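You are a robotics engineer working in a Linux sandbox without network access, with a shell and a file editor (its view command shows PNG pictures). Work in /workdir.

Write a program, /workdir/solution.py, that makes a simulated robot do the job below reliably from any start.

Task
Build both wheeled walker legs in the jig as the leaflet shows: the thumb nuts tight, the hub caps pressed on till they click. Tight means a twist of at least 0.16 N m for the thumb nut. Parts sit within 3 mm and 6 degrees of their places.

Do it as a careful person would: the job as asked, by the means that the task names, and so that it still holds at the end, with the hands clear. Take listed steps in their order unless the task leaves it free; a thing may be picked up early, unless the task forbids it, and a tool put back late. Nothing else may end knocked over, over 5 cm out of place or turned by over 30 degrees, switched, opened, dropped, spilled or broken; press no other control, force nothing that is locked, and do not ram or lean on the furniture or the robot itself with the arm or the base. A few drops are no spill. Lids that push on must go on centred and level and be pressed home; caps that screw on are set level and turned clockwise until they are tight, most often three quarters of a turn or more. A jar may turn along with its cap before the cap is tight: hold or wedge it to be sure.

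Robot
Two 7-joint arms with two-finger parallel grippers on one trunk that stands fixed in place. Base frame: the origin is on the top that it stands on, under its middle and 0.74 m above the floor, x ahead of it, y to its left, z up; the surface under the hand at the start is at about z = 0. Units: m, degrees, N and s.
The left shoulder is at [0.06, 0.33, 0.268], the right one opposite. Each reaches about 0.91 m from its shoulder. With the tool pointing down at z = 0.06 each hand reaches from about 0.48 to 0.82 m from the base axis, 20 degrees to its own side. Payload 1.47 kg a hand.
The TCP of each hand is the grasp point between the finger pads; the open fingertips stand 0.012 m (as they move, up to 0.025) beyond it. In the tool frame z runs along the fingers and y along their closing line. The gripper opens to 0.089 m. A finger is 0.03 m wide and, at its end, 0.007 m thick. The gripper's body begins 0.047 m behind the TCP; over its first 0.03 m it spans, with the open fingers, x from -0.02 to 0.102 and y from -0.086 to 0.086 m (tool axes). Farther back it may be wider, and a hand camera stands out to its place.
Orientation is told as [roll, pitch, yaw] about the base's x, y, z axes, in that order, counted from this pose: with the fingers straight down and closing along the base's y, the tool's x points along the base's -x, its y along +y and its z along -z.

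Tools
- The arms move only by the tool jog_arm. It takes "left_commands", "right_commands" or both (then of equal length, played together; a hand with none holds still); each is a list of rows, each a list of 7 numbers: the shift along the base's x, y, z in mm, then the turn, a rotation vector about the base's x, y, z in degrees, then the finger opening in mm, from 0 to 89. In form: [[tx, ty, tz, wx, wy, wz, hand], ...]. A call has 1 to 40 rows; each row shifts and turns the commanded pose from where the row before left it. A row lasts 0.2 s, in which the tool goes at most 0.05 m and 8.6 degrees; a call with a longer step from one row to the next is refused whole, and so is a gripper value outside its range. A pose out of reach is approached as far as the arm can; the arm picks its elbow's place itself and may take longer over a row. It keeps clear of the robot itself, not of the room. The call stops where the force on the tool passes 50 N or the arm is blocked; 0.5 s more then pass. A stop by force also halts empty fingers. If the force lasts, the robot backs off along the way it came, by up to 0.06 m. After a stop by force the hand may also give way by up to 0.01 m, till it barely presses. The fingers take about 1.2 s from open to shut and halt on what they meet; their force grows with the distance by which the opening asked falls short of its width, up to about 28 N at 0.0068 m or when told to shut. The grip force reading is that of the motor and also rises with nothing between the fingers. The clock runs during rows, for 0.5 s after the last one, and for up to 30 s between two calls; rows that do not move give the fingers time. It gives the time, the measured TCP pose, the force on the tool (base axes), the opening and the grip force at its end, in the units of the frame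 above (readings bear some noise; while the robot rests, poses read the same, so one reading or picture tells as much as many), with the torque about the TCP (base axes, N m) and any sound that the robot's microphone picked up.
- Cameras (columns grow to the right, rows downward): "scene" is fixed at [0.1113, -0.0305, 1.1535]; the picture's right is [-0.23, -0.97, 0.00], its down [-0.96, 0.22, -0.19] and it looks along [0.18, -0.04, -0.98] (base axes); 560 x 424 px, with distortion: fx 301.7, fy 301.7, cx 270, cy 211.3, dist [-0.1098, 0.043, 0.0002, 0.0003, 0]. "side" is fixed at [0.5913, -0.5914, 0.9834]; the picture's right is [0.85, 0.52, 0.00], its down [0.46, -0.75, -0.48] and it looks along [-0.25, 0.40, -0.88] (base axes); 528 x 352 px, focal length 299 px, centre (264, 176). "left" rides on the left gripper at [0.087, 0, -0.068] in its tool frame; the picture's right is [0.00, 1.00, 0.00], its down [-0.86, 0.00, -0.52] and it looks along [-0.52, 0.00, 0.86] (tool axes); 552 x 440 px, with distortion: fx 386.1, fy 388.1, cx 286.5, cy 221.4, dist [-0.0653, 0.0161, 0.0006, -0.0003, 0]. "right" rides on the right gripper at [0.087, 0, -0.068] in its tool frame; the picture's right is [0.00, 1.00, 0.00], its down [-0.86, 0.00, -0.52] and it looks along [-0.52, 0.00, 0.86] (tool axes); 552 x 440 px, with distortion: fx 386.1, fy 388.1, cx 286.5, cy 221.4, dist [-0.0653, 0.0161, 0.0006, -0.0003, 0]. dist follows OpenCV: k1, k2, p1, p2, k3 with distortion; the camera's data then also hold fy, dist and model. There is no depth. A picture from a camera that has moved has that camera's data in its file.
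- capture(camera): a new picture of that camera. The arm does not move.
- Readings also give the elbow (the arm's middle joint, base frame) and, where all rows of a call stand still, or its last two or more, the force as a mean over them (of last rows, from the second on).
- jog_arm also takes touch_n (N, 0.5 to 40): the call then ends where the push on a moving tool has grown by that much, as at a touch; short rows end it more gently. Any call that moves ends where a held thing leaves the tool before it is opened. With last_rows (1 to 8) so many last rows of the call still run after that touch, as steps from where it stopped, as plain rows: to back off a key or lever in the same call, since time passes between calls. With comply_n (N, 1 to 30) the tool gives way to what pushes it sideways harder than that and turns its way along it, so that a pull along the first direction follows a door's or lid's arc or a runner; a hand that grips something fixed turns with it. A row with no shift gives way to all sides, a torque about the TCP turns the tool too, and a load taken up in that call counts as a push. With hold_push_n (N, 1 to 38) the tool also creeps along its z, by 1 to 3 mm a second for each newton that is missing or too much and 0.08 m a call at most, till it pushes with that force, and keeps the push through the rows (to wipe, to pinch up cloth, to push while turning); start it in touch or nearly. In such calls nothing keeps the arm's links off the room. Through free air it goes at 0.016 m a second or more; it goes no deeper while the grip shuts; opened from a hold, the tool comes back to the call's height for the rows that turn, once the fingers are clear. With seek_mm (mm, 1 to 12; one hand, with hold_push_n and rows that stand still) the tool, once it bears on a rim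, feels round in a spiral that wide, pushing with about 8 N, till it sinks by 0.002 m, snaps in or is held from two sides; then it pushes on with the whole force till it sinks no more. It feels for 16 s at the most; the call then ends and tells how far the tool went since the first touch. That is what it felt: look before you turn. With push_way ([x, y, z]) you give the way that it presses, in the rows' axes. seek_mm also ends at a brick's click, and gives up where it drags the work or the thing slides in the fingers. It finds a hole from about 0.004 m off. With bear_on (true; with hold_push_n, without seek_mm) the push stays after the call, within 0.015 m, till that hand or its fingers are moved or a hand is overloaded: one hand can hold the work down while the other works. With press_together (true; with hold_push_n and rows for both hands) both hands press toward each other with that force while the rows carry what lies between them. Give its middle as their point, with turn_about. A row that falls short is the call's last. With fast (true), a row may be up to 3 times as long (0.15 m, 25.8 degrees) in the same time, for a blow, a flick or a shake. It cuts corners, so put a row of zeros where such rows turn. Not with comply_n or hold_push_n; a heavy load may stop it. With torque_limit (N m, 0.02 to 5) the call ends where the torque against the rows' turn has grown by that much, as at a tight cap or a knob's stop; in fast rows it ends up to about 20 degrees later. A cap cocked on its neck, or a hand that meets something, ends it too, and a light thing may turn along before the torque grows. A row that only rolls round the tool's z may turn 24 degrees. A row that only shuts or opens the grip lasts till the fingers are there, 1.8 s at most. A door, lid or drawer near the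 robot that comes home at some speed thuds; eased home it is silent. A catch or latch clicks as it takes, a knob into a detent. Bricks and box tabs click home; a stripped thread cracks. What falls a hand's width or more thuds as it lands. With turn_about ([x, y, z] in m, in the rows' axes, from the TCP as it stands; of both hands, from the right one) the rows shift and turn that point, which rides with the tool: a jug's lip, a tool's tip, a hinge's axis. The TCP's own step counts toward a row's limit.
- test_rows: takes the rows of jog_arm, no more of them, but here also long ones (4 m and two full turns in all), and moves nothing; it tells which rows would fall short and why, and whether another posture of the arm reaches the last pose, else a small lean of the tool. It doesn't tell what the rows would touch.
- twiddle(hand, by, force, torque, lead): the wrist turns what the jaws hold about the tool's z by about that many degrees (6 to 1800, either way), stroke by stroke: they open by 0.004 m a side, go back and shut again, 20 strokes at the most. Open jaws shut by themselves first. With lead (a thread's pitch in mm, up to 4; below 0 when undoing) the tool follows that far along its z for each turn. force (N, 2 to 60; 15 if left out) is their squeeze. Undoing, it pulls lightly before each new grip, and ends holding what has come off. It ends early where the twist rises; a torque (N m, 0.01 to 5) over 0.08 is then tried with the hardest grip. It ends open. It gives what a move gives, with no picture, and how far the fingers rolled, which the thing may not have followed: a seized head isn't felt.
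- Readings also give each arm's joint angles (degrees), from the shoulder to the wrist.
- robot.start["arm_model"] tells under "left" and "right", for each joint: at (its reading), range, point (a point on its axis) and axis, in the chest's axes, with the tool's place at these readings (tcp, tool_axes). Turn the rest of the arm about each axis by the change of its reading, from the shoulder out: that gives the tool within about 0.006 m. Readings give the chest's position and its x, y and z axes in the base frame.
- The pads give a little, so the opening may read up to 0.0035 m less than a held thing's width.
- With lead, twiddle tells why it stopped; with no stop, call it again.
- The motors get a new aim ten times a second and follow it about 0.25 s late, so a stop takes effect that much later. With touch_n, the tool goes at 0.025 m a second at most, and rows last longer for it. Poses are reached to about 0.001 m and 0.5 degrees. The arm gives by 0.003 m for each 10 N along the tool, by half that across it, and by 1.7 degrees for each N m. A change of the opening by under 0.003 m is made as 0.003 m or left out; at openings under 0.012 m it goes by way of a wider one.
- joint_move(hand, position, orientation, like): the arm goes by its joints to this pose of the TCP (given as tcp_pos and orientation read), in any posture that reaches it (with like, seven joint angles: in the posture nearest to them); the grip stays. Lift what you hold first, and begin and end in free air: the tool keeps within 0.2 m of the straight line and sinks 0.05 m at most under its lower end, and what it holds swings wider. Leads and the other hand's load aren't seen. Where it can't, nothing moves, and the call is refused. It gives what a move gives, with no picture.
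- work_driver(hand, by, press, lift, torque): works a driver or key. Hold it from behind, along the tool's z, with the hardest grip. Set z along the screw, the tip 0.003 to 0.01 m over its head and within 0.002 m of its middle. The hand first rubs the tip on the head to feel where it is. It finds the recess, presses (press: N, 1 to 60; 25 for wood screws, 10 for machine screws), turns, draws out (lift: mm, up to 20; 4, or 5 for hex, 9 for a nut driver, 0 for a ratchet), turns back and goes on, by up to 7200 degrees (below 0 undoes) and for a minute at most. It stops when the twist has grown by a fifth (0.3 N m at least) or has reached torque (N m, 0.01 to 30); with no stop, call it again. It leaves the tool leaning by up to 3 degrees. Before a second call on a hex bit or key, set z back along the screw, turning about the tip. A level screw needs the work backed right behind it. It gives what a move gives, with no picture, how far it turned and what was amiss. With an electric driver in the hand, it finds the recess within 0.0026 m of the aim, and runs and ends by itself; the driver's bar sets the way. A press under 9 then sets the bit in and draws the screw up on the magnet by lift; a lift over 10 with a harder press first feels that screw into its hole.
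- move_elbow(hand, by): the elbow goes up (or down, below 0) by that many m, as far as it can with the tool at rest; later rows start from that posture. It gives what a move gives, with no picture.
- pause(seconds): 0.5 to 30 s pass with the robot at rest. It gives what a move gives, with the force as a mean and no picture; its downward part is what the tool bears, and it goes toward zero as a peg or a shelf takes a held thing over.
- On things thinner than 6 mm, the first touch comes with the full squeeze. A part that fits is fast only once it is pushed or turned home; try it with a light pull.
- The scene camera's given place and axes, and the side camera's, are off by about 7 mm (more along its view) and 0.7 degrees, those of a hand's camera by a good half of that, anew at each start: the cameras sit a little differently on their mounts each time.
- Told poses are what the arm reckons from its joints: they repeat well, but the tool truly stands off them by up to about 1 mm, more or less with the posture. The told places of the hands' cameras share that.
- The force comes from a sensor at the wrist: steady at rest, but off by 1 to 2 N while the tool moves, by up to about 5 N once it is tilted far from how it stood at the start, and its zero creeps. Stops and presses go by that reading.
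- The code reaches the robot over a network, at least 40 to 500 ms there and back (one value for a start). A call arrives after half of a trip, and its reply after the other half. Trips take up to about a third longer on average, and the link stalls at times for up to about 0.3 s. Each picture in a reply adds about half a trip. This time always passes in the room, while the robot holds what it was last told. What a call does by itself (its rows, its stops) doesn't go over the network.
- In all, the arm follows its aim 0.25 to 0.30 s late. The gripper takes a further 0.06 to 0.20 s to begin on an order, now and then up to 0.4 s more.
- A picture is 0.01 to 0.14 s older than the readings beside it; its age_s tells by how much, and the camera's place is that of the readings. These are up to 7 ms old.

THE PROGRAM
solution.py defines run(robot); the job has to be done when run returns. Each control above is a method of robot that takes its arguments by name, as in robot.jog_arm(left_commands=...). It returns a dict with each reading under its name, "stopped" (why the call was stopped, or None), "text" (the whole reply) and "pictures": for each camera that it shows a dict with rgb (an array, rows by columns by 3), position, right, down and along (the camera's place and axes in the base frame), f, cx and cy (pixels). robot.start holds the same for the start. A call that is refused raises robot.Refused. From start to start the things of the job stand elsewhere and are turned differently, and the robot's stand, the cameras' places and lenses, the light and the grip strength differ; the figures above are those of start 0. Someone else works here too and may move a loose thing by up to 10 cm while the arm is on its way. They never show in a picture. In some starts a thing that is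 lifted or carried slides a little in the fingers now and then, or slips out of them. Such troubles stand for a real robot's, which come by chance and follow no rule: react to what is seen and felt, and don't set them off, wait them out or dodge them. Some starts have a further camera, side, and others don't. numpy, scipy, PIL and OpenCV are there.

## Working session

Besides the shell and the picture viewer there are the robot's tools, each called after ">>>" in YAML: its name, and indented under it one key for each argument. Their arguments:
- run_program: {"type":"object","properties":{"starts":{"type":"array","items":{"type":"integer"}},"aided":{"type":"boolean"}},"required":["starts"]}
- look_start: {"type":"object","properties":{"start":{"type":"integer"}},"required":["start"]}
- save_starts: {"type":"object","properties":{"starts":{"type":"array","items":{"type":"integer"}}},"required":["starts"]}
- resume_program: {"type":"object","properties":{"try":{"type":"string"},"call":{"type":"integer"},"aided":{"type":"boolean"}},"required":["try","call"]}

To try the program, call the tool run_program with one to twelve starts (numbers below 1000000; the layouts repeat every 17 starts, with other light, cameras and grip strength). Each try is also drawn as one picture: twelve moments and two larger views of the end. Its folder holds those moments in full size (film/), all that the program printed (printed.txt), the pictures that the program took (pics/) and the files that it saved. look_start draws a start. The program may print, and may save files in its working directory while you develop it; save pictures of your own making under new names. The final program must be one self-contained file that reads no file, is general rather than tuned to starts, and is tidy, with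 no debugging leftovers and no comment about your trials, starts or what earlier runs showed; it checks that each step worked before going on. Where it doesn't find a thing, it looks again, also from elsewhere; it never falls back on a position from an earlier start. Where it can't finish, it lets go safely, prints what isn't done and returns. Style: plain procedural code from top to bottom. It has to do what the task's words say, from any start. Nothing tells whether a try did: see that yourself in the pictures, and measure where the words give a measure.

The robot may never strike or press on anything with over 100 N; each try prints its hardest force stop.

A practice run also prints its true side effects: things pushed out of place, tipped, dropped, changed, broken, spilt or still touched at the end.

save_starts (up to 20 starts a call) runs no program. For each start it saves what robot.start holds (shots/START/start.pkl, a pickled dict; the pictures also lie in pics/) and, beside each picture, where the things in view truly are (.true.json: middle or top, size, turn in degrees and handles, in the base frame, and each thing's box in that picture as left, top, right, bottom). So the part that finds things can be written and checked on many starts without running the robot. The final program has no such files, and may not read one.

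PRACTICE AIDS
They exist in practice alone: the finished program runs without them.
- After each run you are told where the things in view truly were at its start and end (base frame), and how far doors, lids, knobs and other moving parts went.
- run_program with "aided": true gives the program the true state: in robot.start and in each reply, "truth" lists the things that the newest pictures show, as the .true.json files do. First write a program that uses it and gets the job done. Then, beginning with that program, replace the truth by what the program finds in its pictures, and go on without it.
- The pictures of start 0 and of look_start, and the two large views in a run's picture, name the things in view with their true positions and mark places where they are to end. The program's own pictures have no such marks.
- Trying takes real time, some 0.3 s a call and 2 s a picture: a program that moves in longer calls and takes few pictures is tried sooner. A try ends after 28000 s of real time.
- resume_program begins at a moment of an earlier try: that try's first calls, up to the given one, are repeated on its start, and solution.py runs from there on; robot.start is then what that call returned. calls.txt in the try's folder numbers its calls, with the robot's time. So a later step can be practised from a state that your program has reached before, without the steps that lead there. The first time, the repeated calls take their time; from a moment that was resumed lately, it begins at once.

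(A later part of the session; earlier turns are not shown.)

>>> run_program:
  starts: [102,103,104,105,106,107,109,110,111,113,114,116]
  aided: true

```text
start 102: the program ran to its end; ended at 508 s after 261 calls; force stops 0; side effects: none; picture: runs/021_start102/film.png
truly, at the start (base frame, m): walker leg middle [0.386, -0.331, 0.045], turned -98.0 degrees; spacer middle [0.441, 0.179, 0.026], turned -95.0 degrees; ball bearing middle [0.446, 0.237, 0.024], turned -95.0 degrees; walker wheel middle [0.127, 0.144, 0.018], turned 109.0 degrees; ball bearing middle [0.45, 0.295, 0.024], turned -95.0 degrees; walker leg middle [0.31, -0.399, 0.045], turned -90.0 degrees; spacer middle [0.585, -0.465, 0.026], turned -120.0 degrees; ball bearing middle [0.556, -0.515, 0.024], turned -120.0 degrees; walker wheel middle [0.412, 0.06, 0.018], turned -83.0 degrees; ball bearing middle [0.527, -0.565, 0.024], turned -120.0 degrees; thumb nut middle [0.348, 0.183, 0.006], turned 147.0 degrees; hub cap middle [0.539, 0.198, 0.013], turned 164.0 degrees; thumb nut middle [0.268, -0.575, 0.006], turned 3.0 degrees; hub cap middle [0.276, -0.489, 0.013], turned -62.0 degrees; walker leaflet middle [0.679, -0.16, 0.133], turned -90.0 degrees; right parts board middle [0.556, -0.515, 0.013], turned -120.0 degrees
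truly, at the end (base frame, m): walker leg middle [0.386, -0.342, 0.045], turned -94.0 degrees; spacer middle [0.441, 0.179, 0.026], turned -95.0 degrees; ball bearing middle [0.446, 0.237, 0.024], turned -95.0 degrees; walker wheel middle [0.127, 0.144, 0.018], turned 109.0 degrees; ball bearing middle [0.45, 0.295, 0.024], turned -95.0 degrees; walker leg middle [0.31, -0.399, 0.045], turned -90.0 degrees; spacer middle [0.565, -0.425, 0.006], turned -106.0 degrees; ball bearing middle [0.556, -0.515, 0.024], turned -120.0 degrees; walker wheel middle [0.412, 0.06, 0.018], turned -83.0 degrees; ball bearing middle [0.527, -0.565, 0.024], turned -120.0 degrees; thumb nut middle [0.348, 0.183, 0.006], turned 147.0 degrees; hub cap middle [0.505, 0.141, 0.013], turned 165.0 degrees; thumb nut middle [0.268, -0.575, 0.006], turned 6.0 degrees; hub cap middle [0.29, -0.46, 0.013], turned -58.0 degrees; left parts board middle [0.446, 0.237, 0.013], turned -95.0 degrees; right parts board middle [0.556, -0.515, 0.013], turned -120.0 degrees

start 103: the program ran to its end; ended at 848 s after 367 calls; force stops 0; side effects: none; picture: runs/021_start103/film.png
truly, at the start (base frame, m): walker leg middle [0.397, -0.22, 0.045], turned -88.0 degrees; ball bearing middle [0.444, 0.362, 0.024], turned -90.0 degrees; walker wheel middle [0.206, 0.231, 0.018], turned -154.0 degrees; ball bearing middle [0.444, 0.42, 0.024], turned -90.0 degrees; walker leg middle [0.423, -0.298, 0.045], turned -87.0 degrees; spacer middle [0.435, -0.371, 0.026], turned -94.0 degrees; ball bearing middle [0.431, -0.429, 0.024], turned -94.0 degrees; walker wheel middle [0.398, 0.141, 0.018], turned -117.0 degrees; ball bearing middle [0.426, -0.487, 0.024], turned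 -94.0 degrees; thumb nut middle [0.217, 0.089, 0.006], turned 112.0 degrees; hub cap middle [0.677, 0.298, 0.013], turned 150.0 degrees; thumb nut middle [0.271, -0.474, 0.006], turned -174.0 degrees; hub cap middle [0.548, -0.374, 0.013], turned -5.0 degrees; walker leaflet middle [0.679, -0.06, 0.133], turned -90.0 degrees; right parts board middle [0.431, -0.429, 0.013], turned -94.0 degrees
truly, at the end (base frame, m): walker leg middle [0.397, -0.22, 0.045], turned -88.0 degrees; spacer middle [0.443, 0.304, 0.026], turned -90.0 degrees; ball bearing middle [0.444, 0.362, 0.024], turned -90.0 degrees; walker wheel middle [0.206, 0.231, 0.018], turned -154.0 degrees; ball bearing middle [0.444, 0.42, 0.024], turned -90.0 degrees; walker leg middle [0.33, -0.301, 0.045], turned -90.0 degrees; spacer middle [0.426, -0.334, 0.008], turned -84.0 degrees; ball bearing middle [0.43, -0.429, 0.024], turned -94.0 degrees; walker wheel middle [0.398, 0.141, 0.018], turned -117.0 degrees; ball bearing middle [0.426, -0.487, 0.024], turned -94.0 degrees; thumb nut middle [0.217, 0.089, 0.006], turned 112.0 degrees; hub cap middle [0.677, 0.298, 0.013], turned 151.0 degrees; thumb nut middle [0.24, -0.391, 0.006], turned 15.0 degrees; hub cap middle [0.548, -0.374, 0.013], turned -5.0 degrees; walker leaflet middle [0.679, -0.06, 0.133], turned -90.0 degrees; left parts board middle [0.444, 0.362, 0.013], turned -90.0 degrees

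start 104: the program ran to its end; ended at 499 s after 255 calls; force stops 0; side effects: none; picture: runs/021_start104/film.png
truly, at the start (base frame, m): walker leg middle [0.274, -0.268, 0.045], turned -85.0 degrees; spacer middle [0.394, 0.224, 0.026], turned -75.0 degrees; ball bearing middle [0.379, 0.28, 0.024], turned -75.0 degrees; walker wheel middle [0.611, 0.251, 0.018], turned -85.0 degrees; ball bearing middle [0.364, 0.336, 0.024], turned -75.0 degrees; walker leg middle [0.349, -0.337, 0.045], turned -87.0 degrees; spacer middle [0.37, -0.442, 0.026], turned -110.0 degrees; ball bearing middle [0.35, -0.496, 0.024], turned -110.0 degrees; walker wheel middle [0.458, 0.085, 0.018], turned 74.0 degrees; ball bearing middle [0.33, -0.551, 0.024], turned -110.0 degrees; thumb nut middle [0.344, 0.062, 0.006], turned 25.0 degrees; hub cap middle [0.135, 0.044, 0.013], turned -81.0 degrees; thumb nut middle [0.226, -0.443, 0.006], turned 61.0 degrees; hub cap middle [0.539, -0.56, 0.013], turned -159.0 degrees; right parts board middle [0.35, -0.496, 0.013], turned -110.0 degrees; walker leaflet middle [0.672, -0.191, 0.133], turned -89.0 degrees
truly, at the end (base frame, m): walker leg middle [0.274, -0.268, 0.045], turned -85.0 degrees; spacer middle [0.41, 0.225, 0.02], turned -104.0 degrees; ball bearing middle [0.379, 0.28, 0.024], turned -75.0 degrees; walker wheel middle [0.611, 0.251, 0.018], turned -85.0 degrees; ball bearing middle [0.364, 0.336, 0.024], turned -75.0 degrees; walker leg middle [0.343, -0.263, 0.029], turned -82.0 degrees; spacer middle [0.37, -0.442, 0.026], turned -110.0 degrees; ball bearing middle [0.35, -0.496, 0.024], turned -110.0 degrees; walker wheel middle [0.458, 0.085, 0.018], turned 74.0 degrees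; ball bearing middle [0.33, -0.551, 0.024], turned -110.0 degrees; thumb nut middle [0.263, 0.108, 0.006], turned -35.0 degrees; hub cap middle [0.135, 0.044, 0.013], turned -81.0 degrees; thumb nut middle [0.226, -0.443, 0.006], turned 61.0 degrees; hub cap middle [0.567, -0.55, 0.013], turned -160.0 degrees; left parts board middle [0.379, 0.28, 0.013], turned -75.0 degrees; right parts board middle [0.35, -0.496, 0.013], turned -110.0 degrees

start 105: the program ran to its end; ended at 903 s after 378 calls; force stops 0; side effects: none; picture: runs/021_start105/film.png
truly, at the start (base frame, m): walker leg middle [0.327, -0.177, 0.045], turned -90.0 degrees; spacer middle [0.432, 0.364, 0.026], turned -82.0 degrees; ball bearing middle [0.423, 0.421, 0.024], turned -82.0 degrees; walker wheel middle [0.251, 0.447, 0.018], turned 19.0 degrees; ball bearing middle [0.415, 0.479, 0.024], turned -82.0 degrees; walker leg middle [0.297, -0.373, 0.045], turned 172.0 degrees; spacer middle [0.412, -0.259, 0.026], turned -92.0 degrees; ball bearing middle [0.41, -0.317, 0.024], turned -92.0 degrees; walker wheel middle [0.405, 0.188, 0.018], turned -66.0 degrees; ball bearing middle [0.408, -0.375, 0.024], turned -92.0 degrees; thumb nut middle [0.542, 0.294, 0.006], turned 91.0 degrees; hub cap middle [0.593, 0.369, 0.013], turned 17.0 degrees; thumb nut middle [0.6, -0.315, 0.006], turned -30.0 degrees; hub cap middle [0.195, -0.359, 0.013], turned -148.0 degrees; walker leaflet middle [0.608, 0.002, 0.133], turned -88.0 degrees; right parts board middle [0.41, -0.317, 0.013], turned -92.0 degrees
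truly, at the end (base frame, m): walker leg middle [0.327, -0.177, 0.045], turned -90.0 degrees; spacer middle [0.432, 0.364, 0.026], turned -82.0 degrees; ball bearing middle [0.423, 0.421, 0.024], turned -82.0 degrees; walker wheel middle [0.251, 0.447, 0.018], turned 19.0 degrees; ball bearing middle [0.415, 0.479, 0.024], turned -82.0 degrees; walker leg middle [0.297, -0.373, 0.045], turned 172.0 degrees; spacer middle [0.412, -0.259, 0.026], turned -92.0 degrees; ball bearing middle [0.41, -0.317, 0.024], turned -92.0 degrees; walker wheel middle [0.399, 0.2, 0.018], turned -65.0 degrees; ball bearing middle [0.408, -0.375, 0.024], turned -92.0 degrees; thumb nut middle [0.542, 0.293, 0.006], turned 91.0 degrees; hub cap middle [0.578, 0.434, 0.013], turned 33.0 degrees; thumb nut middle [0.55, -0.314, 0.006], turned -113.0 degrees; hub cap middle [0.195, -0.359, 0.013], turned -148.0 degrees; left parts board middle [0.423, 0.421, 0.013], turned -82.0 degrees; walker leaflet middle [0.608, 0.002, 0.133], turned -88.0 degrees

start 106: the program ran to its end; ended at 482 s after 257 calls; force stops 0; side effects: none; picture: runs/021_start106/film.png
truly, at the start (base frame, m): walker leg middle [0.341, -0.316, 0.045], turned -81.0 degrees; spacer middle [0.362, 0.227, 0.026], turned -72.0 degrees; ball bearing middle [0.344, 0.282, 0.024], turned -72.0 degrees; walker wheel middle [0.128, 0.129, 0.018], turned 17.0 degrees; ball bearing middle [0.327, 0.337, 0.024], turned -72.0 degrees; walker leg middle [0.2, -0.556, 0.045], turned 152.0 degrees; spacer middle [0.335, -0.418, 0.026], turned -84.0 degrees; ball bearing middle [0.341, -0.476, 0.024], turned -84.0 degrees; walker wheel middle [0.405, 0.087, 0.018], turned -152.0 degrees;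 ball bearing middle [0.348, -0.534, 0.024], turned -84.0 degrees; thumb nut middle [0.282, 0.159, 0.006], turned -118.0 degrees; hub cap middle [0.562, 0.207, 0.013], turned 169.0 degrees; thumb nut middle [0.6, -0.442, 0.006], turned 7.0 degrees; hub cap middle [0.517, -0.562, 0.013], turned 70.0 degrees; walker leaflet middle [0.629, -0.11, 0.133], turned -90.0 degrees; right parts board middle [0.341, -0.476, 0.013], turned -84.0 degrees
truly, at the end (base frame, m): walker leg middle [0.341, -0.316, 0.045], turned -81.0 degrees; spacer middle [0.362, 0.227, 0.026], turned -72.0 degrees; ball bearing middle [0.344, 0.282, 0.024], turned -72.0 degrees; walker wheel middle [0.128, 0.129, 0.018], turned 17.0 degrees; ball bearing middle [0.327, 0.337, 0.024], turned -72.0 degrees; walker leg middle [0.2, -0.556, 0.045], turned 152.0 degrees; spacer middle [0.335, -0.418, 0.026], turned -84.0 degrees; ball bearing middle [0.341, -0.476, 0.024], turned -84.0 degrees; walker wheel middle [0.413, 0.098, 0.018], turned -153.0 degrees; ball bearing middle [0.348, -0.534, 0.024], turned -84.0 degrees; thumb nut middle [0.24, 0.172, 0.006], turned -152.0 degrees; hub cap middle [0.562, 0.207, 0.013], turned 169.0 degrees; thumb nut middle [0.633, -0.48, 0.006], turned -8.0 degrees; hub cap middle [0.532, -0.58, 0.013], turned 129.0 degrees; right parts board middle [0.341, -0.476, 0.013], turned -84.0 degrees; walker leaflet middle [0.629, -0.11, 0.133], turned -90.0 degrees

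start 107: the program ran to its end; ended at 774 s after 350 calls; force stops 0; side effects: none; picture: runs/021_start107/film.png
truly, at the start (base frame, m): walker leg middle [0.495, -0.435, 0.045], turned -162.0 degrees; spacer middle [0.54, 0.346, 0.026], turned -54.0 degrees; ball bearing middle [0.506, 0.393, 0.024], turned -54.0 degrees; walker wheel middle [0.227, 0.452, 0.018], turned 116.0 degrees; ball bearing middle [0.472, 0.44, 0.024], turned -54.0 degrees; walker leg middle [0.241, -0.18, 0.045], turned -122.0 degrees; spacer middle [0.314, -0.368, 0.026], turned -90.0 degrees; ball bearing middle [0.313, -0.426, 0.024], turned -90.0 degrees; walker wheel middle [0.057, 0.174, 0.018], turned -169.0 degrees; ball bearing middle [0.313, -0.484, 0.024], turned -90.0 degrees; thumb nut middle [0.171, -0.032, 0.006], turned 163.0 degrees; hub cap middle [0.372, 0.176, 0.013], turned 149.0 degrees; thumb nut middle [0.236, -0.3, 0.006], turned 151.0 degrees; hub cap middle [0.214, -0.376, 0.013], turned -78.0 degrees; walker leaflet middle [0.615, -0.01, 0.133], turned -92.0 degrees; right parts board middle [0.313, -0.426, 0.013], turned -90.0 degrees
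truly, at the end (base frame, m): walker leg middle [0.495, -0.435, 0.045], turned -162.0 degrees; spacer middle [0.678, 0.415, 0.006], turned 108.0 degrees; ball bearing middle [0.506, 0.393, 0.024], turned -54.0 degrees; walker wheel middle [0.227, 0.452, 0.018], turned 116.0 degrees; ball bearing middle [0.472, 0.44, 0.024], turned -54.0 degrees; walker leg middle [0.31, 0.292, 0.045], turned 90.0 degrees; spacer middle [0.314, -0.368, 0.026], turned -90.0 degrees; ball bearing middle [0.313, -0.426, 0.024], turned -90.0 degrees; walker wheel middle [0.057, 0.174, 0.018], turned -169.0 degrees; ball bearing middle [0.313, -0.484, 0.024], turned -90.0 degrees; thumb nut middle [0.231, 0.256, 0.013], turned -124.0 degrees; hub cap middle [0.317, -0.217, 0.013], turned -120.0 degrees; thumb nut middle [0.236, -0.3, 0.006], turned 151.0 degrees; hub cap middle [0.214, -0.376, 0.013], turned -78.0 degrees; left parts board middle [0.506, 0.393, 0.013], turned -54.0 degrees

start 109: the program ran to its end; ended at 1374 s after 647 calls; force stops 0; side effects: none; picture: runs/021_start109/film.png
truly, at the start (base frame, m): walker leg middle [0.217, -0.04, 0.045], turned -4.0 degrees; spacer middle [0.435, 0.276, 0.026], turned -99.0 degrees; ball bearing middle [0.443, 0.333, 0.024], turned -99.0 degrees; walker wheel middle [0.095, 0.17, 0.018], turned -16.0 degrees; ball bearing middle [0.452, 0.39, 0.024], turned -99.0 degrees; walker leg middle [0.261, -0.255, 0.045], turned -84.0 degrees; spacer middle [0.56, -0.305, 0.026], turned -111.0 degrees; ball bearing middle [0.539, -0.359, 0.024], turned -111.0 degrees; walker wheel middle [0.426, 0.145, 0.018], turned -30.0 degrees; ball bearing middle [0.518, -0.413, 0.024], turned -111.0 degrees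; thumb nut middle [0.338, 0.312, 0.006], turned -157.0 degrees; hub cap middle [0.536, 0.276, 0.013], turned 71.0 degrees; thumb nut middle [0.486, -0.194, 0.006], turned -132.0 degrees; hub cap middle [0.354, -0.492, 0.013], turned -24.0 degrees; walker leaflet middle [0.664, -0.015, 0.133], turned -93.0 degrees; right parts board middle [0.539, -0.359, 0.013], turned -111.0 degrees
truly, at the end (base frame, m): walker leg middle [0.217, -0.04, 0.045], turned -4.0 degrees; spacer middle [0.409, 0.365, 0.008], turned -53.0 degrees; ball bearing middle [0.443, 0.333, 0.024], turned -99.0 degrees; walker wheel middle [0.095, 0.17, 0.018], turned -16.0 degrees; ball bearing middle [0.452, 0.39, 0.024], turned -99.0 degrees; walker leg middle [0.286, -0.286, 0.045], turned -85.0 degrees; spacer middle [0.56, -0.305, 0.026], turned -111.0 degrees; ball bearing middle [0.539, -0.359, 0.024], turned -111.0 degrees; walker wheel middle [0.426, 0.145, 0.018], turned -30.0 degrees; ball bearing middle [0.518, -0.413, 0.024], turned -111.0 degrees; thumb nut middle [0.355, 0.29, 0.006], turned -137.0 degrees; hub cap middle [0.667, 0.226, 0.013], turned -161.0 degrees; thumb nut middle [0.486, -0.194, 0.006], turned -132.0 degrees; hub cap middle [0.354, -0.492, 0.013], turned -24.0 degrees; left parts board middle [0.443, 0.333, 0.013], turned -99.0 degrees

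start 110: the program ran to its end; ended at 659 s after 274 calls; force stops 0; side effects: none; picture: runs/021_start110/film.png
truly, at the start (base frame, m): walker leg middle [0.389, -0.209, 0.045], turned 87.0 degrees; spacer middle [0.476, 0.32, 0.026], turned -60.0 degrees; ball bearing middle [0.447, 0.37, 0.024], turned -60.0 degrees; walker wheel middle [0.235, 0.219, 0.018], turned 125.0 degrees; ball bearing middle [0.418, 0.42, 0.024], turned -60.0 degrees; walker leg middle [0.27, -0.417, 0.045], turned 176.0 degrees; spacer middle [0.454, -0.291, 0.026], turned -84.0 degrees; ball bearing middle [0.46, -0.348, 0.024], turned -84.0 degrees; walker wheel middle [0.48, 0.154, 0.018], turned -96.0 degrees; ball bearing middle [0.466, -0.406, 0.024], turned -84.0 degrees; thumb nut middle [0.356, 0.133, 0.006], turned 46.0 degrees; hub cap middle [0.623, 0.269, 0.013], turned 103.0 degrees; thumb nut middle [0.333, -0.398, 0.006], turned 85.0 degrees; hub cap middle [0.424, -0.481, 0.013], turned 14.0 degrees; walker leaflet middle [0.678, -0.078, 0.133], turned -89.0 degrees; right parts board middle [0.46, -0.348, 0.013], turned -84.0 degrees
truly, at the end (base frame, m): walker leg middle [0.389, -0.209, 0.045], turned 87.0 degrees; spacer middle [0.476, 0.32, 0.026], turned -60.0 degrees; ball bearing middle [0.447, 0.37, 0.024], turned -60.0 degrees; walker wheel middle [0.235, 0.219, 0.018], turned 125.0 degrees; ball bearing middle [0.418, 0.42, 0.024], turned -60.0 degrees; walker leg middle [0.27, -0.417, 0.045], turned 176.0 degrees; spacer middle [0.454, -0.291, 0.026], turned -84.0 degrees; ball bearing middle [0.46, -0.348, 0.024], turned -84.0 degrees; walker wheel middle [0.496, 0.16, 0.018], turned -96.0 degrees; ball bearing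 middle [0.466, -0.406, 0.024], turned -84.0 degrees; thumb nut middle [0.356, 0.133, 0.006], turned 46.0 degrees; hub cap middle [0.631, 0.268, 0.013], turned -49.0 degrees; thumb nut middle [0.333, -0.398, 0.006], turned 85.0 degrees; hub cap middle [0.424, -0.481, 0.013], turned 14.0 degrees; right parts board middle [0.46, -0.348, 0.013], turned -84.0 degrees; left parts board middle [0.447, 0.37, 0.013], turned -60.0 degrees

start 111: the program ran to its end; ended at 839 s after 350 calls; force stops 0; side effects: none; picture: runs/021_start111/film.png
truly, at the start (base frame, m): walker leg middle [0.305, -0.166, 0.045], turned -96.0 degrees; spacer middle [0.391, 0.331, 0.026], turned -98.0 degrees; walker wheel middle [0.211, 0.404, 0.018], turned -16.0 degrees; walker leg middle [0.31, -0.255, 0.045], turned -86.0 degrees; spacer middle [0.354, -0.337, 0.026], turned -73.0 degrees; ball bearing middle [0.371, -0.392, 0.024], turned -73.0 degrees; walker wheel middle [0.42, 0.205, 0.018], turned -90.0 degrees; ball bearing middle [0.388, -0.448, 0.024], turned -73.0 degrees; thumb nut middle [0.218, 0.145, 0.006], turned -40.0 degrees; hub cap middle [0.524, 0.415, 0.013], turned -148.0 degrees; thumb nut middle [0.259, -0.327, 0.006], turned 38.0 degrees; hub cap middle [0.503, -0.246, 0.013], turned 164.0 degrees; right parts board middle [0.371, -0.392, 0.013], turned -73.0 degrees; walker leaflet middle [0.626, 0.031, 0.133], turned -92.0 degrees
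truly, at the end (base frame, m): walker leg middle [0.305, -0.166, 0.045], turned -96.0 degrees; spacer middle [0.391, 0.331, 0.026], turned -98.0 degrees; ball bearing middle [0.399, 0.388, 0.024], turned -98.0 degrees; walker wheel middle [0.211, 0.404, 0.018], turned -16.0 degrees; ball bearing middle [0.407, 0.446, 0.024], turned -98.0 degrees; walker leg middle [0.31, -0.255, 0.045], turned -86.0 degrees; spacer middle [0.354, -0.337, 0.026], turned -73.0 degrees; ball bearing middle [0.371, -0.392, 0.024], turned -73.0 degrees; walker wheel middle [0.411, 0.22, 0.018], turned -91.0 degrees; ball bearing middle [0.388, -0.448, 0.024], turned -73.0 degrees; thumb nut middle [0.277, 0.176, 0.006], turned -46.0 degrees; hub cap middle [0.574, 0.328, 0.013], turned -50.0 degrees; thumb nut middle [0.259, -0.327, 0.006], turned 30.0 degrees; hub cap middle [0.503, -0.246, 0.013], turned 164.0 degrees; right parts board middle [0.371, -0.392, 0.013], turned -73.0 degrees; left parts board middle [0.399, 0.388, 0.013], turned -98.0 degrees

start 113: the program ran to its end; ended at 876 s after 392 calls; force stops 0; side effects: none; picture: runs/021_start113/film.png
truly, at the start (base frame, m): walker leg middle [0.176, -0.157, 0.045], turned 78.0 degrees; spacer middle [0.4, 0.297, 0.026], turned -95.0 degrees; ball bearing middle [0.405, 0.354, 0.024], turned -95.0 degrees; walker wheel middle [0.214, 0.426, 0.018], turned -143.0 degrees; ball bearing middle [0.409, 0.412, 0.024], turned -95.0 degrees; walker leg middle [0.264, -0.246, 0.045], turned -95.0 degrees; spacer middle [0.331, -0.369, 0.026], turned -99.0 degrees; ball bearing middle [0.322, -0.426, 0.024], turned -99.0 degrees; walker wheel middle [0.415, 0.164, 0.018], turned -141.0 degrees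; ball bearing middle [0.313, -0.484, 0.024], turned -99.0 degrees; thumb nut middle [0.569, 0.276, 0.006], turned 9.0 degrees; hub cap middle [0.174, 0.158, 0.013], turned 136.0 degrees; thumb nut middle [0.458, -0.24, 0.006], turned 81.0 degrees; hub cap middle [0.469, -0.495, 0.013], turned 119.0 degrees; walker leaflet middle [0.624, -0.066, 0.133], turned -92.0 degrees; right parts board middle [0.322, -0.426, 0.013], turned -99.0 degrees
truly, at the end (base frame, m): walker leg middle [0.176, -0.157, 0.045], turned 78.0 degrees; spacer middle [0.4, 0.297, 0.026], turned -95.0 degrees; ball bearing middle [0.405, 0.354, 0.024], turned -95.0 degrees; walker wheel middle [0.214, 0.426, 0.018], turned -143.0 degrees; ball bearing middle [0.409, 0.412, 0.024], turned -95.0 degrees; walker leg middle [0.264, -0.246, 0.045], turned -95.0 degrees; spacer middle [0.331, -0.369, 0.026], turned -99.0 degrees; ball bearing middle [0.322, -0.426, 0.024], turned -99.0 degrees; walker wheel middle [0.414, 0.182, 0.018], turned -132.0 degrees; ball bearing middle [0.313, -0.484, 0.024], turned -99.0 degrees; thumb nut middle [0.568, 0.273, 0.006], turned 32.0 degrees; hub cap middle [0.275, 0.228, 0.013], turned 174.0 degrees; thumb nut middle [0.458, -0.24, 0.006], turned 81.0 degrees; hub cap middle [0.469, -0.495, 0.013], turned 119.0 degrees; left parts board middle [0.405, 0.354, 0.013], turned -95.0 degrees

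start 114: the program ran to its end; ended at 766 s after 324 calls; force stops 0; side effects: none; picture: runs/021_start114/film.png
truly, at the start (base frame, m): walker leg middle [0.395, -0.329, 0.045], turned -94.0 degrees; spacer middle [0.517, 0.193, 0.026], turned -74.0 degrees; ball bearing middle [0.501, 0.249, 0.024], turned -74.0 degrees; walker wheel middle [0.186, 0.13, 0.018], turned -144.0 degrees; ball bearing middle [0.485, 0.305, 0.024], turned -74.0 degrees; walker leg middle [0.378, -0.403, 0.045], turned -91.0 degrees; spacer middle [0.444, -0.495, 0.026], turned -92.0 degrees; ball bearing middle [0.442, -0.553, 0.024], turned -92.0 degrees; walker wheel middle [0.434, 0.043, 0.018], turned -162.0 degrees; ball bearing middle [0.44, -0.611, 0.024], turned -92.0 degrees; thumb nut middle [0.218, 0.006, 0.006], turned 154.0 degrees; hub cap middle [0.377, 0.17, 0.013], turned -144.0 degrees; thumb nut middle [0.597, -0.463, 0.006], turned 99.0 degrees; hub cap middle [0.361, -0.61, 0.013], turned -162.0 degrees; walker leaflet middle [0.667, -0.144, 0.133], turned -88.0 degrees; right parts board middle [0.442, -0.553, 0.013], turned -92.0 degrees
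truly, at the end (base frame, m): walker leg middle [0.395, -0.329, 0.045], turned -94.0 degrees; spacer middle [0.517, 0.193, 0.026], turned -74.0 degrees; ball bearing middle [0.501, 0.249, 0.024], turned -74.0 degrees; walker wheel middle [0.186, 0.13, 0.018], turned -144.0 degrees; ball bearing middle [0.485, 0.305, 0.024], turned -74.0 degrees; walker leg middle [0.378, -0.403, 0.045], turned -91.0 degrees; ball bearing middle [0.442, -0.553, 0.024], turned -92.0 degrees; walker wheel middle [0.445, 0.051, 0.018], turned -161.0 degrees; ball bearing middle [0.44, -0.611, 0.024], turned -92.0 degrees; thumb nut middle [0.36, 0.29, 0.006], turned 82.0 degrees; hub cap middle [0.328, 0.2, 0.013], turned -147.0 degrees; thumb nut middle [0.576, -0.425, 0.006], turned 131.0 degrees; hub cap middle [0.361, -0.61, 0.013], turned -162.0 degrees; left parts board middle [0.501, 0.249, 0.013], turned -74.0 degrees

start 116: the program ran to its end; ended at 408 s after 223 calls; force stops 0; side effects: none; picture: runs/021_start116/film.png
truly, at the start (base frame, m): walker leg middle [0.344, -0.279, 0.045], turned -93.0 degrees; spacer middle [0.422, 0.17, 0.026], turned -93.0 degrees; ball bearing middle [0.426, 0.228, 0.024], turned -93.0 degrees; walker wheel middle [0.207, 0.243, 0.018], turned 56.0 degrees; ball bearing middle [0.429, 0.285, 0.024], turned -93.0 degrees; walker leg middle [0.265, -0.463, 0.045], turned -177.0 degrees; spacer middle [0.43, -0.354, 0.026], turned -118.0 degrees; ball bearing middle [0.403, -0.405, 0.024], turned -118.0 degrees; walker wheel middle [0.588, 0.299, 0.018], turned 145.0 degrees; ball bearing middle [0.376, -0.457, 0.024], turned -118.0 degrees; thumb nut middle [0.379, 0.1, 0.006], turned -49.0 degrees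; hub cap middle [0.346, 0.416, 0.013], turned 40.0 degrees; thumb nut middle [0.591, -0.398, 0.006], turned 128.0 degrees; hub cap middle [0.526, -0.418, 0.013], turned -107.0 degrees; walker leaflet middle [0.668, -0.117, 0.133], turned -92.0 degrees; right parts board middle [0.403, -0.405, 0.013], turned -118.0 degrees
truly, at the end (base frame, m): walker leg middle [0.343, -0.288, 0.045], turned -88.0 degrees; spacer middle [0.327, 0.151, 0.006], turned -44.0 degrees; ball bearing middle [0.426, 0.228, 0.024], turned -94.0 degrees; walker wheel middle [0.207, 0.243, 0.018], turned 56.0 degrees; walker leg middle [0.265, -0.463, 0.045], turned -177.0 degrees; spacer middle [0.43, -0.354, 0.026], turned -118.0 degrees; ball bearing middle [0.403, -0.405, 0.024], turned -118.0 degrees; walker wheel middle [0.588, 0.299, 0.018], turned 145.0 degrees; ball bearing middle [0.376, -0.457, 0.024], turned -118.0 degrees; thumb nut middle [0.361, 0.071, 0.006], turned -74.0 degrees; hub cap middle [0.346, 0.416, 0.013], turned 40.0 degrees; thumb nut middle [0.592, -0.397, 0.006], turned 128.0 degrees; hub cap middle [0.64, -0.435, 0.013], turned -118.0 degrees; left parts board middle [0.426, 0.228, 0.013], turned -93.0 degrees; walker leaflet middle [0.668, -0.117, 0.133], turned -92.0 degrees
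```

```bash
cd /workdir; for d in runs/021_*; do echo "## ${d##*start}"; grep -E "FELL|RECOVERED|STUCK|CRASH|Error|make_out|pick up|at it|width|put aside|DROPPED" $d/log.txt | grep -v "DROPPED" | sed -E 's/ r[0-9]+\]/]/; s/\[[0-9., ]*\] \[[0-9., ]*\] \[/[/; s/ yaw .*//' | cut -c1-210 | head -60; done | head -150
```

```text
## 102
[158 t308] ===== FELL nut 0 [([0.348, 0.183, 0.006], 0), ([0.268, -0.575, 0.006], 0)]
[168 t326] make_out nut [267.57, -574.86, 92.58] [267.6, -575.1, 6.2] lean 0 proof 3.4 | [268.1, -575.7, 6.6] lean 35 proof 0.8 | [267.5, -575.1, 7.7] lean 180 proof 0.7 || true [0.268, -0.575] z[0.0, 0.013] ti
[169 t326] RECOVERED nut [267.57, -575.11, 0.0] [([0.348, 0.183, 0.006], 0), ([0.268, -0.575, 0.006], 0)]
[186 t361] ===== FELL leg 0 [([0.386, -0.342, 0.045], 0), ([0.31, -0.399, 0.045], 0)]
[196 t379] make_out leg [388.52, -312.05, 105.51] [385.8, -341.9, 13.6] lean 1 proof 7.1 | [386.0, -342.0, 13.1] lean 94 proof 2.5 | [385.8, -341.7, 13.2] lean 91 proof 1.5 || true [0.386, -0.342] z[0.0, 0.09] 
[197 t379] RECOVERED leg [385.81, -341.93, 0.0] [([0.386, -0.342, 0.045], 0), ([0.31, -0.399, 0.045], 0)]
[221 t431] ===== FELL cap 0 [([0.505, 0.141, 0.013], 0), ([0.29, -0.46, 0.013], 0)]
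[231 t449] make_out cap [289.84, -472.06, 58.05] [289.6, -459.4, 12.8] lean 0 proof 2.6 | [289.6, -459.4, 9.2] lean 180 proof 1.1 | [288.5, -461.0, 12.5] lean 57 proof 0.4 || true [0.29, -0.46] z[0.0, 0.026] ti
[232 t449] RECOVERED cap [289.58, -459.45, 0.0] [([0.505, 0.141, 0.013], 0), ([0.29, -0.46, 0.013], 0)]
[249 t483] ===== FELL spacer 0 [([0.441, 0.179, 0.026], 0), ([0.565, -0.425, 0.006], 0)]
[260 t503] make_out spacer [580.69, -441.34, 82.43] [564.9, -424.4, 5.9] lean 0 proof 5.9 | [568.0, -423.1, 5.3] lean 28 proof 2.3 | [563.1, -427.2, 6.3] lean 34 proof 1.5 || true [0.565, -0.425] z[0.0, 0.012] 
[261 t503] RECOVERED spacer [564.92, -424.37, 0.0] [([0.441, 0.179, 0.026], 0), ([0.565, -0.425, 0.006], 0)]
## 103
[99 t201] ===== FELL nut 0 [([0.217, 0.089, 0.006], 0), ([0.275, -0.42, 0.006], 180)]
[109 t221] make_out nut [272.84, -461.93, 58.8] [274.7, -420.1, 6.2] lean 180 proof 4.1 | [274.8, -420.1, 3.2] lean 0 proof 2.0 | [275.2, -420.6, 4.1] lean 34 proof 0.9 || true [0.275, -0.42] z[0.0, 0.013] tilt
[109 t221] pick up 432 ('right', np.float64(28.4), 0.039, [280.09, -418.09, 30.55], array([-0.53,  0.  , -0.85]))
[113 t242]    at it [0.21, -0.51, 0.15] [1. 0. 0.] final [ 0.83  0.   -0.56] [-9.23, 0.0, 35.28]
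[114 t244]    width 0.0184
[127 t268] make_out nut [274.69, -420.05, 6.24] [274.4, -370.7, 5.8] lean 159 proof 0.6 | [275.4, -372.7, 8.3] lean 133 proof 0.5 | [274.0, -370.3, 4.6] lean 56 proof 0.5 || None
[136 t290] make_out nut [277.0, -374.0, 6.0] [274.0, -369.4, 6.2] lean 180 proof 4.4 | [274.0, -369.4, 4.8] lean 0 proof 1.9 | [273.2, -370.3, 2.5] lean 141 proof 1.3 || None
[136 t290] pick up 432 ('right', np.float64(28.3), 0.039, [278.45, -373.1, 30.54], array([-0.53,  0.  , -0.85]))
[140 t312]    at it [-0.15, -0.8, 0.06] [0.7 0.1 0.1] final [ 0.83  0.   -0.56] [-9.23, 0.0, 35.28]
[141 t314]    width 0.026
[147 t336] put aside nut [239.71, -450.35, 0.0] foot [239.55, -450.5, -0.68]
[161 t360] make_out nut [239.71, -450.35, 0.0] [244.7, -451.7, 13.0] lean 90 proof 2.3 | [242.1, -452.3, 12.8] lean 89 proof 1.5 | [243.1, -451.7, 9.7] lean 128 proof 1.0 || true [0.245, -0.452] z[-0.005, 0.031
[161 t360] pick up 24 ('right', np.float64(8.5), 0.039, [228.72, -455.69, 30.33], array([-0.41,  0.  , -0.91]))
[168 t386]    at it [0.18, 0.29, -0.13] [0.1 0.2 0.1] final [ 0.83  0.   -0.56] [-14.98, 0.0, 27.28]
[169 t388]    width 0.0252
[178 t413] put aside nut [239.71, -390.35, 0.0] foot [240.09, -390.72, -0.82]
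[191 t439] make_out nut [239.71, -390.35, 0.0] [239.3, -390.7, 6.2] lean 0 proof 3.5 | [239.8, -391.2, 6.6] lean 35 proof 0.9 | [239.4, -390.8, 8.5] lean 173 proof 0.7 || true [0.24, -0.391] z[0.0, 0.013] tilt 
[192 t439] RECOVERED nut [239.27, -390.74, 0.0] [([0.217, 0.089, 0.006], 0), ([0.24, -0.391, 0.006], 0)]
[209 t478] ===== FELL leg 0 [([0.397, -0.22, 0.045], 0), ([0.415, -0.237, 0.028], 73)]
[219 t498] make_out leg [421.77, -279.0, 93.23] [418.4, -266.7, 18.6] lean 74 proof 3.0 | [418.6, -267.1, 16.9] lean 97 proof 0.3 | [418.4, -266.6, 18.0] lean 40 proof 0.1 || true [0.415, -0.237] z[-0.002, 0.05
[219 t498] pick up 33 ('right', np.float64(11.2), 0.0384, [398.21, -265.73, 39.42], array([-0.01,  0.17, -0.98]))
[223 t518]    at it [0.09, 0.43, 0.38] [0.8 0.3 0.2] final [-0.   -0.71 -0.71] [20.0, 13.01, 33.98]
[224 t520]    width 0.0248
[231 t545] put aside leg [329.71, -300.35, 0.0] foot [329.87, -300.39, 0.05]
[244 t568] make_out leg [329.71, -300.35, 0.0] [329.7, -300.9, 13.9] lean 1 proof 4.8 | [329.8, -299.6, 10.6] lean 93 proof 1.2 | [330.9, -303.4, 8.5] lean 76 proof 0.2 || true [0.33, -0.301] z[0.0, 0.09] tilt 
[245 t568] RECOVERED leg [329.65, -300.9, 0.0] [([0.397, -0.22, 0.045], 0), ([0.33, -0.301, 0.045], 0)]
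[262 t609] ===== FELL cap 0 [([0.677, 0.298, 0.013], 0), ([0.548, -0.374, 0.013], 0)]
[273 t626] make_out cap [1.0, 1.0, 1.0, 1.0] [677.2, 297.9, 12.9] lean 0 proof 2.4 | [677.3, 298.0, 9.3] lean 180 proof 0.9 | [676.1, 299.4, 12.6] lean 58 proof 0.6 || true [0.677, 0.298] z[0.0, 0.026] tilt 0
[274 t626] RECOVERED cap [677.19, 297.95, 0.0] [([0.677, 0.298, 0.013], 0), ([0.548, -0.374, 0.013], 0)]
[291 t664] ===== FELL spacer 0 [([0.443, 0.304, 0.026], 0), ([0.426, -0.334, 0.008], 90)]
[301 t685] make_out spacer [438.76, -349.77, 99.94] [425.4, -334.0, 8.1] lean 74 proof 1.6 | [424.6, -334.8, 9.1] lean 103 proof 1.2 | [424.6, -334.8, 9.1] lean 78 proof 1.1 || true [0.426, -0.334] z[-0.002, 0.
[301 t685] pick up 72 None
[310 t707] make_out spacer [425.38, -333.96, 8.13] [424.8, -334.5, 9.1] lean 100 proof 1.2 | [425.2, -333.4, 12.2] lean 79 proof 1.1 | [427.8, -334.0, 14.7] lean 85 proof 1.1 || true [0.426, -0.334] z[-0.002, 0
[319 t730] make_out spacer [394.0, -300.0, 6.0] [427.3, -334.1, 8.5] lean 76 proof 1.7 | [425.6, -334.5, 8.2] lean 89 proof 1.5 | [426.7, -334.1, 6.3] lean 0 proof 1.0 || true [0.426, -0.334] z[-0.002, 0.018] t
[319 t730] pick up 72 None
[328 t750] make_out spacer [427.33, -334.12, 8.51] [426.0, -334.8, 8.0] lean 87 proof 2.0 | [425.9, -335.7, 7.9] lean 86 proof 1.6 | [425.5, -335.7, 8.2] lean 93 proof 1.2 || true [0.426, -0.334] z[-0.002, 0.01
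[328 t750] pick up 72 None
[337 t772] make_out spacer [426.02, -334.84, 7.99] [425.6, -334.6, 8.3] lean 93 proof 1.6 | [425.7, -334.5, 8.2] lean 88 proof 1.6 | [426.4, -335.4, 7.6] lean 82 proof 1.1 || true [0.426, -0.334] z[-0.002, 0.01
[337 t772] pick up 72 None
[346 t794] make_out spacer [425.6, -334.64, 8.33] [425.8, -334.9, 8.1] lean 89 proof 1.7 | [425.7, -335.0, 8.2] lean 90 proof 1.5 | [427.1, -335.8, 6.0] lean 104 proof 1.5 || true [0.426, -0.334] z[-0.002, 0.01
[346 t794] pick up 72 None
[355 t815] make_out spacer [425.79, -334.92, 8.14] [427.1, -332.4, 5.7] lean 71 proof 2.1 | [425.8, -332.3, 11.2] lean 91 proof 1.5 | [427.1, -332.4, 5.9] lean 108 proof 1.3 || true [0.426, -0.334] z[-0.002, 0.
[355 t815] pick up 72 None
[364 t839] make_out spacer [427.09, -332.41, 5.71] [426.0, -334.6, 8.3] lean 95 proof 1.8 | [426.0, -334.6, 8.1] lean 85 proof 1.8 | [425.8, -334.0, 7.6] lean 96 proof 1.2 || true [0.426, -0.334] z[-0.002, 0.01
[364 t839] pick up 72 None
[365 t839] STUCK a fallen spacer cannot be stood up [([0.443, 0.304, 0.026], 0), ([0.426, -0.334, 0.008], 90)]
## 104
[96 t171] ===== FELL nut 0 []
[106 t188] make_out nut [1.0, 1.0, 0.99, 0.95] [343.2, 62.3, 6.3] lean 180 proof 3.8 | [343.2, 62.3, 3.3] lean 0 proof 1.9 | [343.2, 62.9, 5.2] lean 30 proof 1.0 || None
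[106 t188] pick up 432 ('left', np.float64(28.4), 0.039, [337.79, 60.34, 30.62], array([-0.53,  0.  , -0.85]))
[110 t211]    at it [-1.39, 0.16, -0.12] [0.1 0.1 0.2] final [ 0.83  0.   -0.56] [-9.23, 0.0, 35.28]
[111 t213]    width 0.0256
[118 t234] put aside nut [239.73, 100.09, 0.0] foot [239.56, 99.75, -0.94]
[131 t252] make_out nut [0.91, 0.91, 0.87, 0.86] [262.8, 107.7, 6.4] lean 0 proof 3.3 | [263.1, 108.3, 7.0] lean 37 proof 0.8 | [261.8, 107.6, 7.3] lean 40 proof 0.8 || true [0.263, 0.108] z[0.0, 0.013] tilt 0
[132 t252] RECOVERED nut [262.82, 107.71, 0.0] [([0.263, 0.108, 0.006], 0), ([0.226, -0.443, 0.006], 0)]
[149 t288] ===== FELL leg 0 [([0.274, -0.268, 0.045], 0), ([0.343, -0.263, 0.029], 71)]
[159 t304] make_out leg [348.56, -313.49, 74.99] [347.0, -292.0, 19.2] lean 69 proof 2.2 | [347.1, -292.0, 19.0] lean 110 proof 1.6 | [347.3, -291.9, 20.0] lean 40 proof 1.5 || true [0.343, -0.263] z[-0.002, 0.
[159 t304] pick up 33 None
[168 t325] make_out leg [347.02, -292.0, 19.23] [346.8, -291.9, 19.1] lean 69 proof 2.7 | [346.9, -292.0, 19.0] lean 110 proof 1.7 | [347.1, -291.9, 19.9] lean 43 proof 1.3 || true [0.343, -0.263] z[-0.002, 0.0
[168 t325] pick up 33 None
[177 t346] make_out leg [346.85, -291.95, 19.13] [346.9, -291.8, 19.3] lean 69 proof 2.6 | [347.0, -291.9, 18.9] lean 106 proof 1.7 | [347.8, -291.8, 20.2] lean 43 proof 0.7 || true [0.343, -0.263] z[-0.002, 0.
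[177 t346] pick up 33 None
[186 t365] make_out leg [346.88, -291.78, 19.28] [346.7, -291.9, 19.2] lean 69 proof 3.1 | [346.9, -291.9, 19.8] lean 38 proof 0.9 | [348.1, -294.9, 9.0] lean 63 proof 0.5 || true [0.343, -0.263] z[-0.002, 0.06
[186 t365] pick up 33 None
[195 t386] make_out leg [346.73, -291.91, 19.19] [347.0, -291.8, 19.3] lean 69 proof 2.4 | [347.0, -292.0, 20.1] lean 42 proof 1.1 | [347.0, -292.3, 17.9] lean 94 proof 0.5 || true [0.343, -0.263] z[-0.002, 0.0
[195 t386] pick up 33 None
[204 t405] make_out leg [346.96, -291.84, 19.34] [346.9, -291.9, 19.3] lean 69 proof 2.9 | [346.9, -292.0, 20.1] lean 40 proof 1.3 | [346.9, -292.1, 18.1] lean 95 proof 0.9 || true [0.343, -0.263] z[-0.002, 0.0
[204 t405] pick up 33 None
[213 t424] make_out leg [346.87, -291.92, 19.31] [346.9, -292.2, 19.0] lean 69 proof 2.9 | [346.9, -292.5, 17.4] lean 94 proof 1.3 | [347.0, -292.3, 19.7] lean 39 proof 0.6 || true [0.343, -0.263] z[-0.002, 0.0
[213 t424] pick up 33 None
[214 t424] STUCK a fallen leg cannot be stood up [([0.274, -0.268, 0.045], 0), ([0.343, -0.263, 0.029], 71)]
[232 t459] ===== FELL cap 0 [([0.135, 0.044, 0.013], 0), ([0.567, -0.55, 0.013], 0)]
[242 t476] make_out cap [560.32, -553.0, 93.61] [568.0, -550.1, 13.0] lean 0 proof 2.4 | [568.1, -550.1, 9.5] lean 180 proof 1.1 | [566.8, -548.5, 12.8] lean 63 proof 0.6 || true [0.567, -0.55] z[0.0, 0.026] ti
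[243 t476] RECOVERED cap [568.03, -550.13, 0.0] [([0.135, 0.044, 0.013], 0), ([0.567, -0.55, 0.013], 0)]
[255 t499] CRASH Traceback (most recent call last):
## 105
[130 t274] ===== FELL nut 0 [([0.542, 0.294, 0.006], 0), ([0.621, -0.346, 0.013], 90)]
[141 t294] make_out nut [609.56, -322.83, 67.42] [621.3, -345.9, 13.1] lean 90 proof 2.4 | [623.2, -348.2, 13.0] lean 90 proof 1.5 | [621.3, -346.5, 13.5] lean 66 proof 0.9 || true [0.621, -0.346] z[-0.005, 0.0
[141 t294] pick up 24 ('right', np.float64(8.7), 0.039, [623.85, -349.0, 33.22], array([ 0.,  0., -1.]))
[146 t317]    at it [-0.25, 0.0, -0.02] [-0.3 -0.1  0.8] final [ 0.83  0.   -0.56] [-14.61, 0.0, 27.3]
[147 t319]    width 0.0256
[154 t344] put aside nut [520.35, -280.33, 0.0] foot [520.13, -280.61, -0.81]
[169 t371] make_out nut [520.35, -280.33, 0.0] [521.1, -285.6, 6.3] lean 0 proof 3.6 | [521.1, -286.4, 6.9] lean 39 proof 1.0 | [520.6, -284.4, 9.0] lean 137 proof 0.9 || true [0.521, -0.285] z[0.0, 0.013] tilt
[170 t371] RECOVERED nut [521.06, -285.59, 0.0] [([0.542, 0.294, 0.006], 0), ([0.521, -0.285, 0.006], 0)]
[188 t414] ===== FELL nut 0 [([0.542, 0.294, 0.006], 0), ([0.522, -0.285, 0.006], 180)]
[199 t439] make_out nut [525.63, -304.99, 84.82] [521.4, -284.9, 6.3] lean 180 proof 4.2 | [521.4, -284.9, 4.8] lean 0 proof 2.1 | [521.1, -285.4, 4.7] lean 35 proof 1.1 || true [0.522, -0.285] z[0.0, 0.013] ti
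[199 t439] pick up 432 ('right', np.float64(27.8), 0.039, [523.26, -295.25, 27.88], array([ 0.83, -0.  , -0.56]))
[204 t463]    at it [-0.06, 0.45, -0.48] [-0.5  0.6  1.2] final [-0.53  0.   -0.85] [-2.03, 0.0, 36.76]
[205 t465]    width 0.0256
[211 t488] put aside nut [520.35, -280.33, 0.0] foot [520.6, -280.43, -0.68]
[225 t517] make_out nut [520.35, -280.33, 0.0] [515.8, -282.5, 13.1] lean 89 proof 2.9 | [515.2, -279.9, 13.3] lean 92 proof 1.5 | [516.4, -284.2, 14.6] lean 126 proof 0.8 || true [0.516, -0.282] z[-0.002, 0.02
[225 t517] pick up 24 ('right', np.float64(9.5), 0.039, [514.13, -274.71, 33.21], array([ 0.,  0., -1.]))
[229 t537]    at it [0.17, 0.11, 0.79] [-0.2  0.7  0.9] final [ 0.83  0.   -0.56] [-18.3, 0.0, 27.09]
[230 t540]    width 0.0256
[237 t562] put aside nut [550.35, -310.33, 0.0] foot [550.59, -310.71, -1.44]
[252 t589] make_out nut [550.35, -310.33, 0.0] [549.6, -313.9, 6.3] lean 0 proof 3.5 | [550.1, -315.0, 6.6] lean 41 proof 1.0 | [549.5, -313.9, 9.4] lean 180 proof 0.8 || true [0.55, -0.314] z[0.0, 0.013] tilt 
[253 t589] RECOVERED nut [549.56, -313.95, 0.0] [([0.542, 0.294, 0.006], 0), ([0.55, -0.314, 0.006], 0)]
[274 t640] ===== FELL wheel 0 [([0.251, 0.447, 0.018], 0), ([0.399, 0.2, 0.018], 0)]
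[284 t660] make_out wheel [0.99, 0.99, 0.99, 0.99] [398.8, 199.9, 17.8] lean 0 proof 3.6 || true [0.399, 0.2] z[0.0, 0.036] tilt 0
[285 t660] RECOVERED wheel [398.82, 199.9, 0.0] [([0.251, 0.447, 0.018], 0), ([0.399, 0.2, 0.018], 0)]
[303 t704] ===== FELL cap 0 []
[315 t731] make_out cap [0.36, 0.35, 0.31, 0.31] 
[326 t756] make_out cap [0.97, 0.97, 1.0, 1.0] [494.7, 310.0, 12.6] lean 180 proof 2.5 | [494.6, 310.0, 14.5] lean 0 proof 2.0 | [494.2, 311.5, 15.1] lean 54 proof 0.7 || None
[326 t756] pick up 432 ('left', np.float64(23.8), 0.059, [492.94, 320.02, 28.85], array([-0.53, -0.  , -0.85]))
[330 t776]    at it [-0.74, -0.22, -0.75] [ 0.   0.9 -0.9] final [ 0.83  0.   -0.56] [-19.43, 0.0, 32.22]
[331 t779]    width 0.0454
[338 t802] put aside cap [550.35, 409.67, 0.0] foot [550.46, 410.35, -0.14]
[351 t826] make_out cap [1.0, 1.0, 0.94, 0.93] [548.9, 409.0, 22.7] lean 90 proof 2.0 | [547.7, 406.9, 23.2] lean 91 proof 1.3 | [545.8, 403.2, 20.4] lean 22 proof 0.2 || true [0.548, 0.408] z[-0.008, 0.054] ti
[351 t826] pick up 24 ('left', np.float64(2.7), 0.059, [554.1, 417.97, 36.15], array([-0.41,  0.  , -0.91]))
[355 t846]    at it [-0.0, 0.23, 0.35] [-0.1  1.1 -0.3] final [ 0.83  0.   -0.56] [-17.94, 0.0, 25.88]
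[356 t848]    width 0.0454
[363 t871] put aside cap [580.35, 439.67, 0.0] foot [580.5, 439.84, 0.92]
[377 t897] make_out cap [0.97, 0.97, 1.0, 1.0] [578.3, 435.3, 13.0] lean 0 proof 2.4 | [578.3, 435.3, 9.4] lean 180 proof 0.9 | [576.8, 433.9, 12.7] lean 62 proof 0.5 || true [0.578, 0.434] z[0.0, 0.026] tilt 0
[378 t897] RECOVERED cap [578.33, 435.31, 0.0] [([0.578, 0.434, 0.013], 0), ([0.195, -0.359, 0.013], 0)]
## 106
[152 t286] ===== FELL nut 0 [([0.282, 0.159, 0.006], 0), ([0.633, -0.48, 0.006], 0)]
[163 t302] make_out nut [612.3, -456.63, 105.12] [632.8, -480.2, 6.5] lean 0 proof 3.9 | [632.8, -480.3, 9.7] lean 180 proof 1.4 | [633.2, -479.3, 7.0] lean 40 proof 1.2 || true [0.633, -0.48] z[0.0, 0.013] til
[164 t302] RECOVERED nut [632.8, -480.24, 0.0] [([0.282, 0.159, 0.006], 0), ([0.633, -0.48, 0.006], 0)]
[183 t346] ===== FELL nut 0 [([0.24, 0.172, 0.006], 0), ([0.633, -0.48, 0.006], 0)]
[196 t366] make_out nut [0.96, 0.94, 0.92, 0.92] [239.4, 173.0, 6.2] lean 0 proof 3.7 | [239.4, 173.0, 7.7] lean 180 proof 1.0 | [239.7, 174.0, 6.1] lean 39 proof 0.8 || true [0.24, 0.172] z[0.0, 0.013] tilt 0
[197 t366] RECOVERED nut [239.37, 172.99, 0.0] [([0.24, 0.172, 0.006], 0), ([0.633, -0.48, 0.006], 0)]
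[214 t400] ===== FELL wheel 0 [([0.128, 0.129, 0.018], 0), ([0.413, 0.098, 0.018], 0)]
[225 t421] make_out wheel [0.99, 0.99, 0.99, 0.99] [413.1, 98.3, 17.8] lean 0 proof 3.5 || true [0.413, 0.098] z[0.0, 0.036] tilt 0
[226 t421] RECOVERED wheel [413.13, 98.28, 0.0] [([0.128, 0.129, 0.018], 0), ([0.413, 0.098, 0.018], 0)]
[244 t458] ===== FELL cap 0 [([0.562, 0.207, 0.013], 0), ([0.532, -0.58, 0.013], 0)]
[256 t477] make_out cap [535.41, -569.21, 71.69] [531.6, -579.8, 12.7] lean 0 proof 2.4 | [531.6, -579.7, 8.9] lean 180 proof 1.1 | [533.9, -579.8, 12.9] lean 59 proof 0.6 || true [0.532, -0.58] z[0.0, 0.026] t
[257 t477] RECOVERED cap [531.57, -579.76, 0.0] [([0.562, 0.207, 0.013], 0), ([0.532, -0.58, 0.013], 0)]
## 107
[109 t214] ===== FELL nut 0 [([0.138, -0.084, 0.013], 90), ([0.236, -0.3, 0.006], 0)]
[119 t233] make_out nut [183.71, -31.64, 81.49] [221.5, -58.4, 17.8] lean 95 proof 0.5 | [215.0, -58.5, 20.2] lean 85 proof 0.5 | [221.5, -57.3, 10.5] lean 50 proof 0.4 || true [0.138, -0.084] z[-0.005, 0.031] 
[129 t260] make_out nut [137.0, -81.5, 6.0] [137.1, -83.8, 13.0] lean 90 proof 2.5 | [134.3, -83.2, 13.0] lean 90 proof 1.8 | [138.7, -84.8, 2.9] lean 121 proof 0.9 || true [0.138, -0.084] z[-0.005, 0.031] tilt
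[129 t260] pick up 24 None
[140 t289] make_out nut [137.15, -83.83, 13.05] [137.2, -84.0, 13.2] lean 90 proof 1.6 | [134.3, -83.4, 13.3] lean 92 proof 1.2 | [137.2, -81.5, 5.7] lean 123 proof 0.9 || true [0.138, -0.084] z[-0.005, 0.031] 
[140 t289] pick up 24 None
[149 t310] make_out nut [137.23, -83.95, 13.2] [137.3, -83.8, 13.0] lean 89 proof 2.9 | [139.1, -82.7, 4.3] lean 90 proof 0.9 | [139.8, -83.7, 10.6] lean 120 proof 0.8 || true [0.138, -0.084] z[-0.005, 0.031] t
[149 t310] pick up 24 None
```

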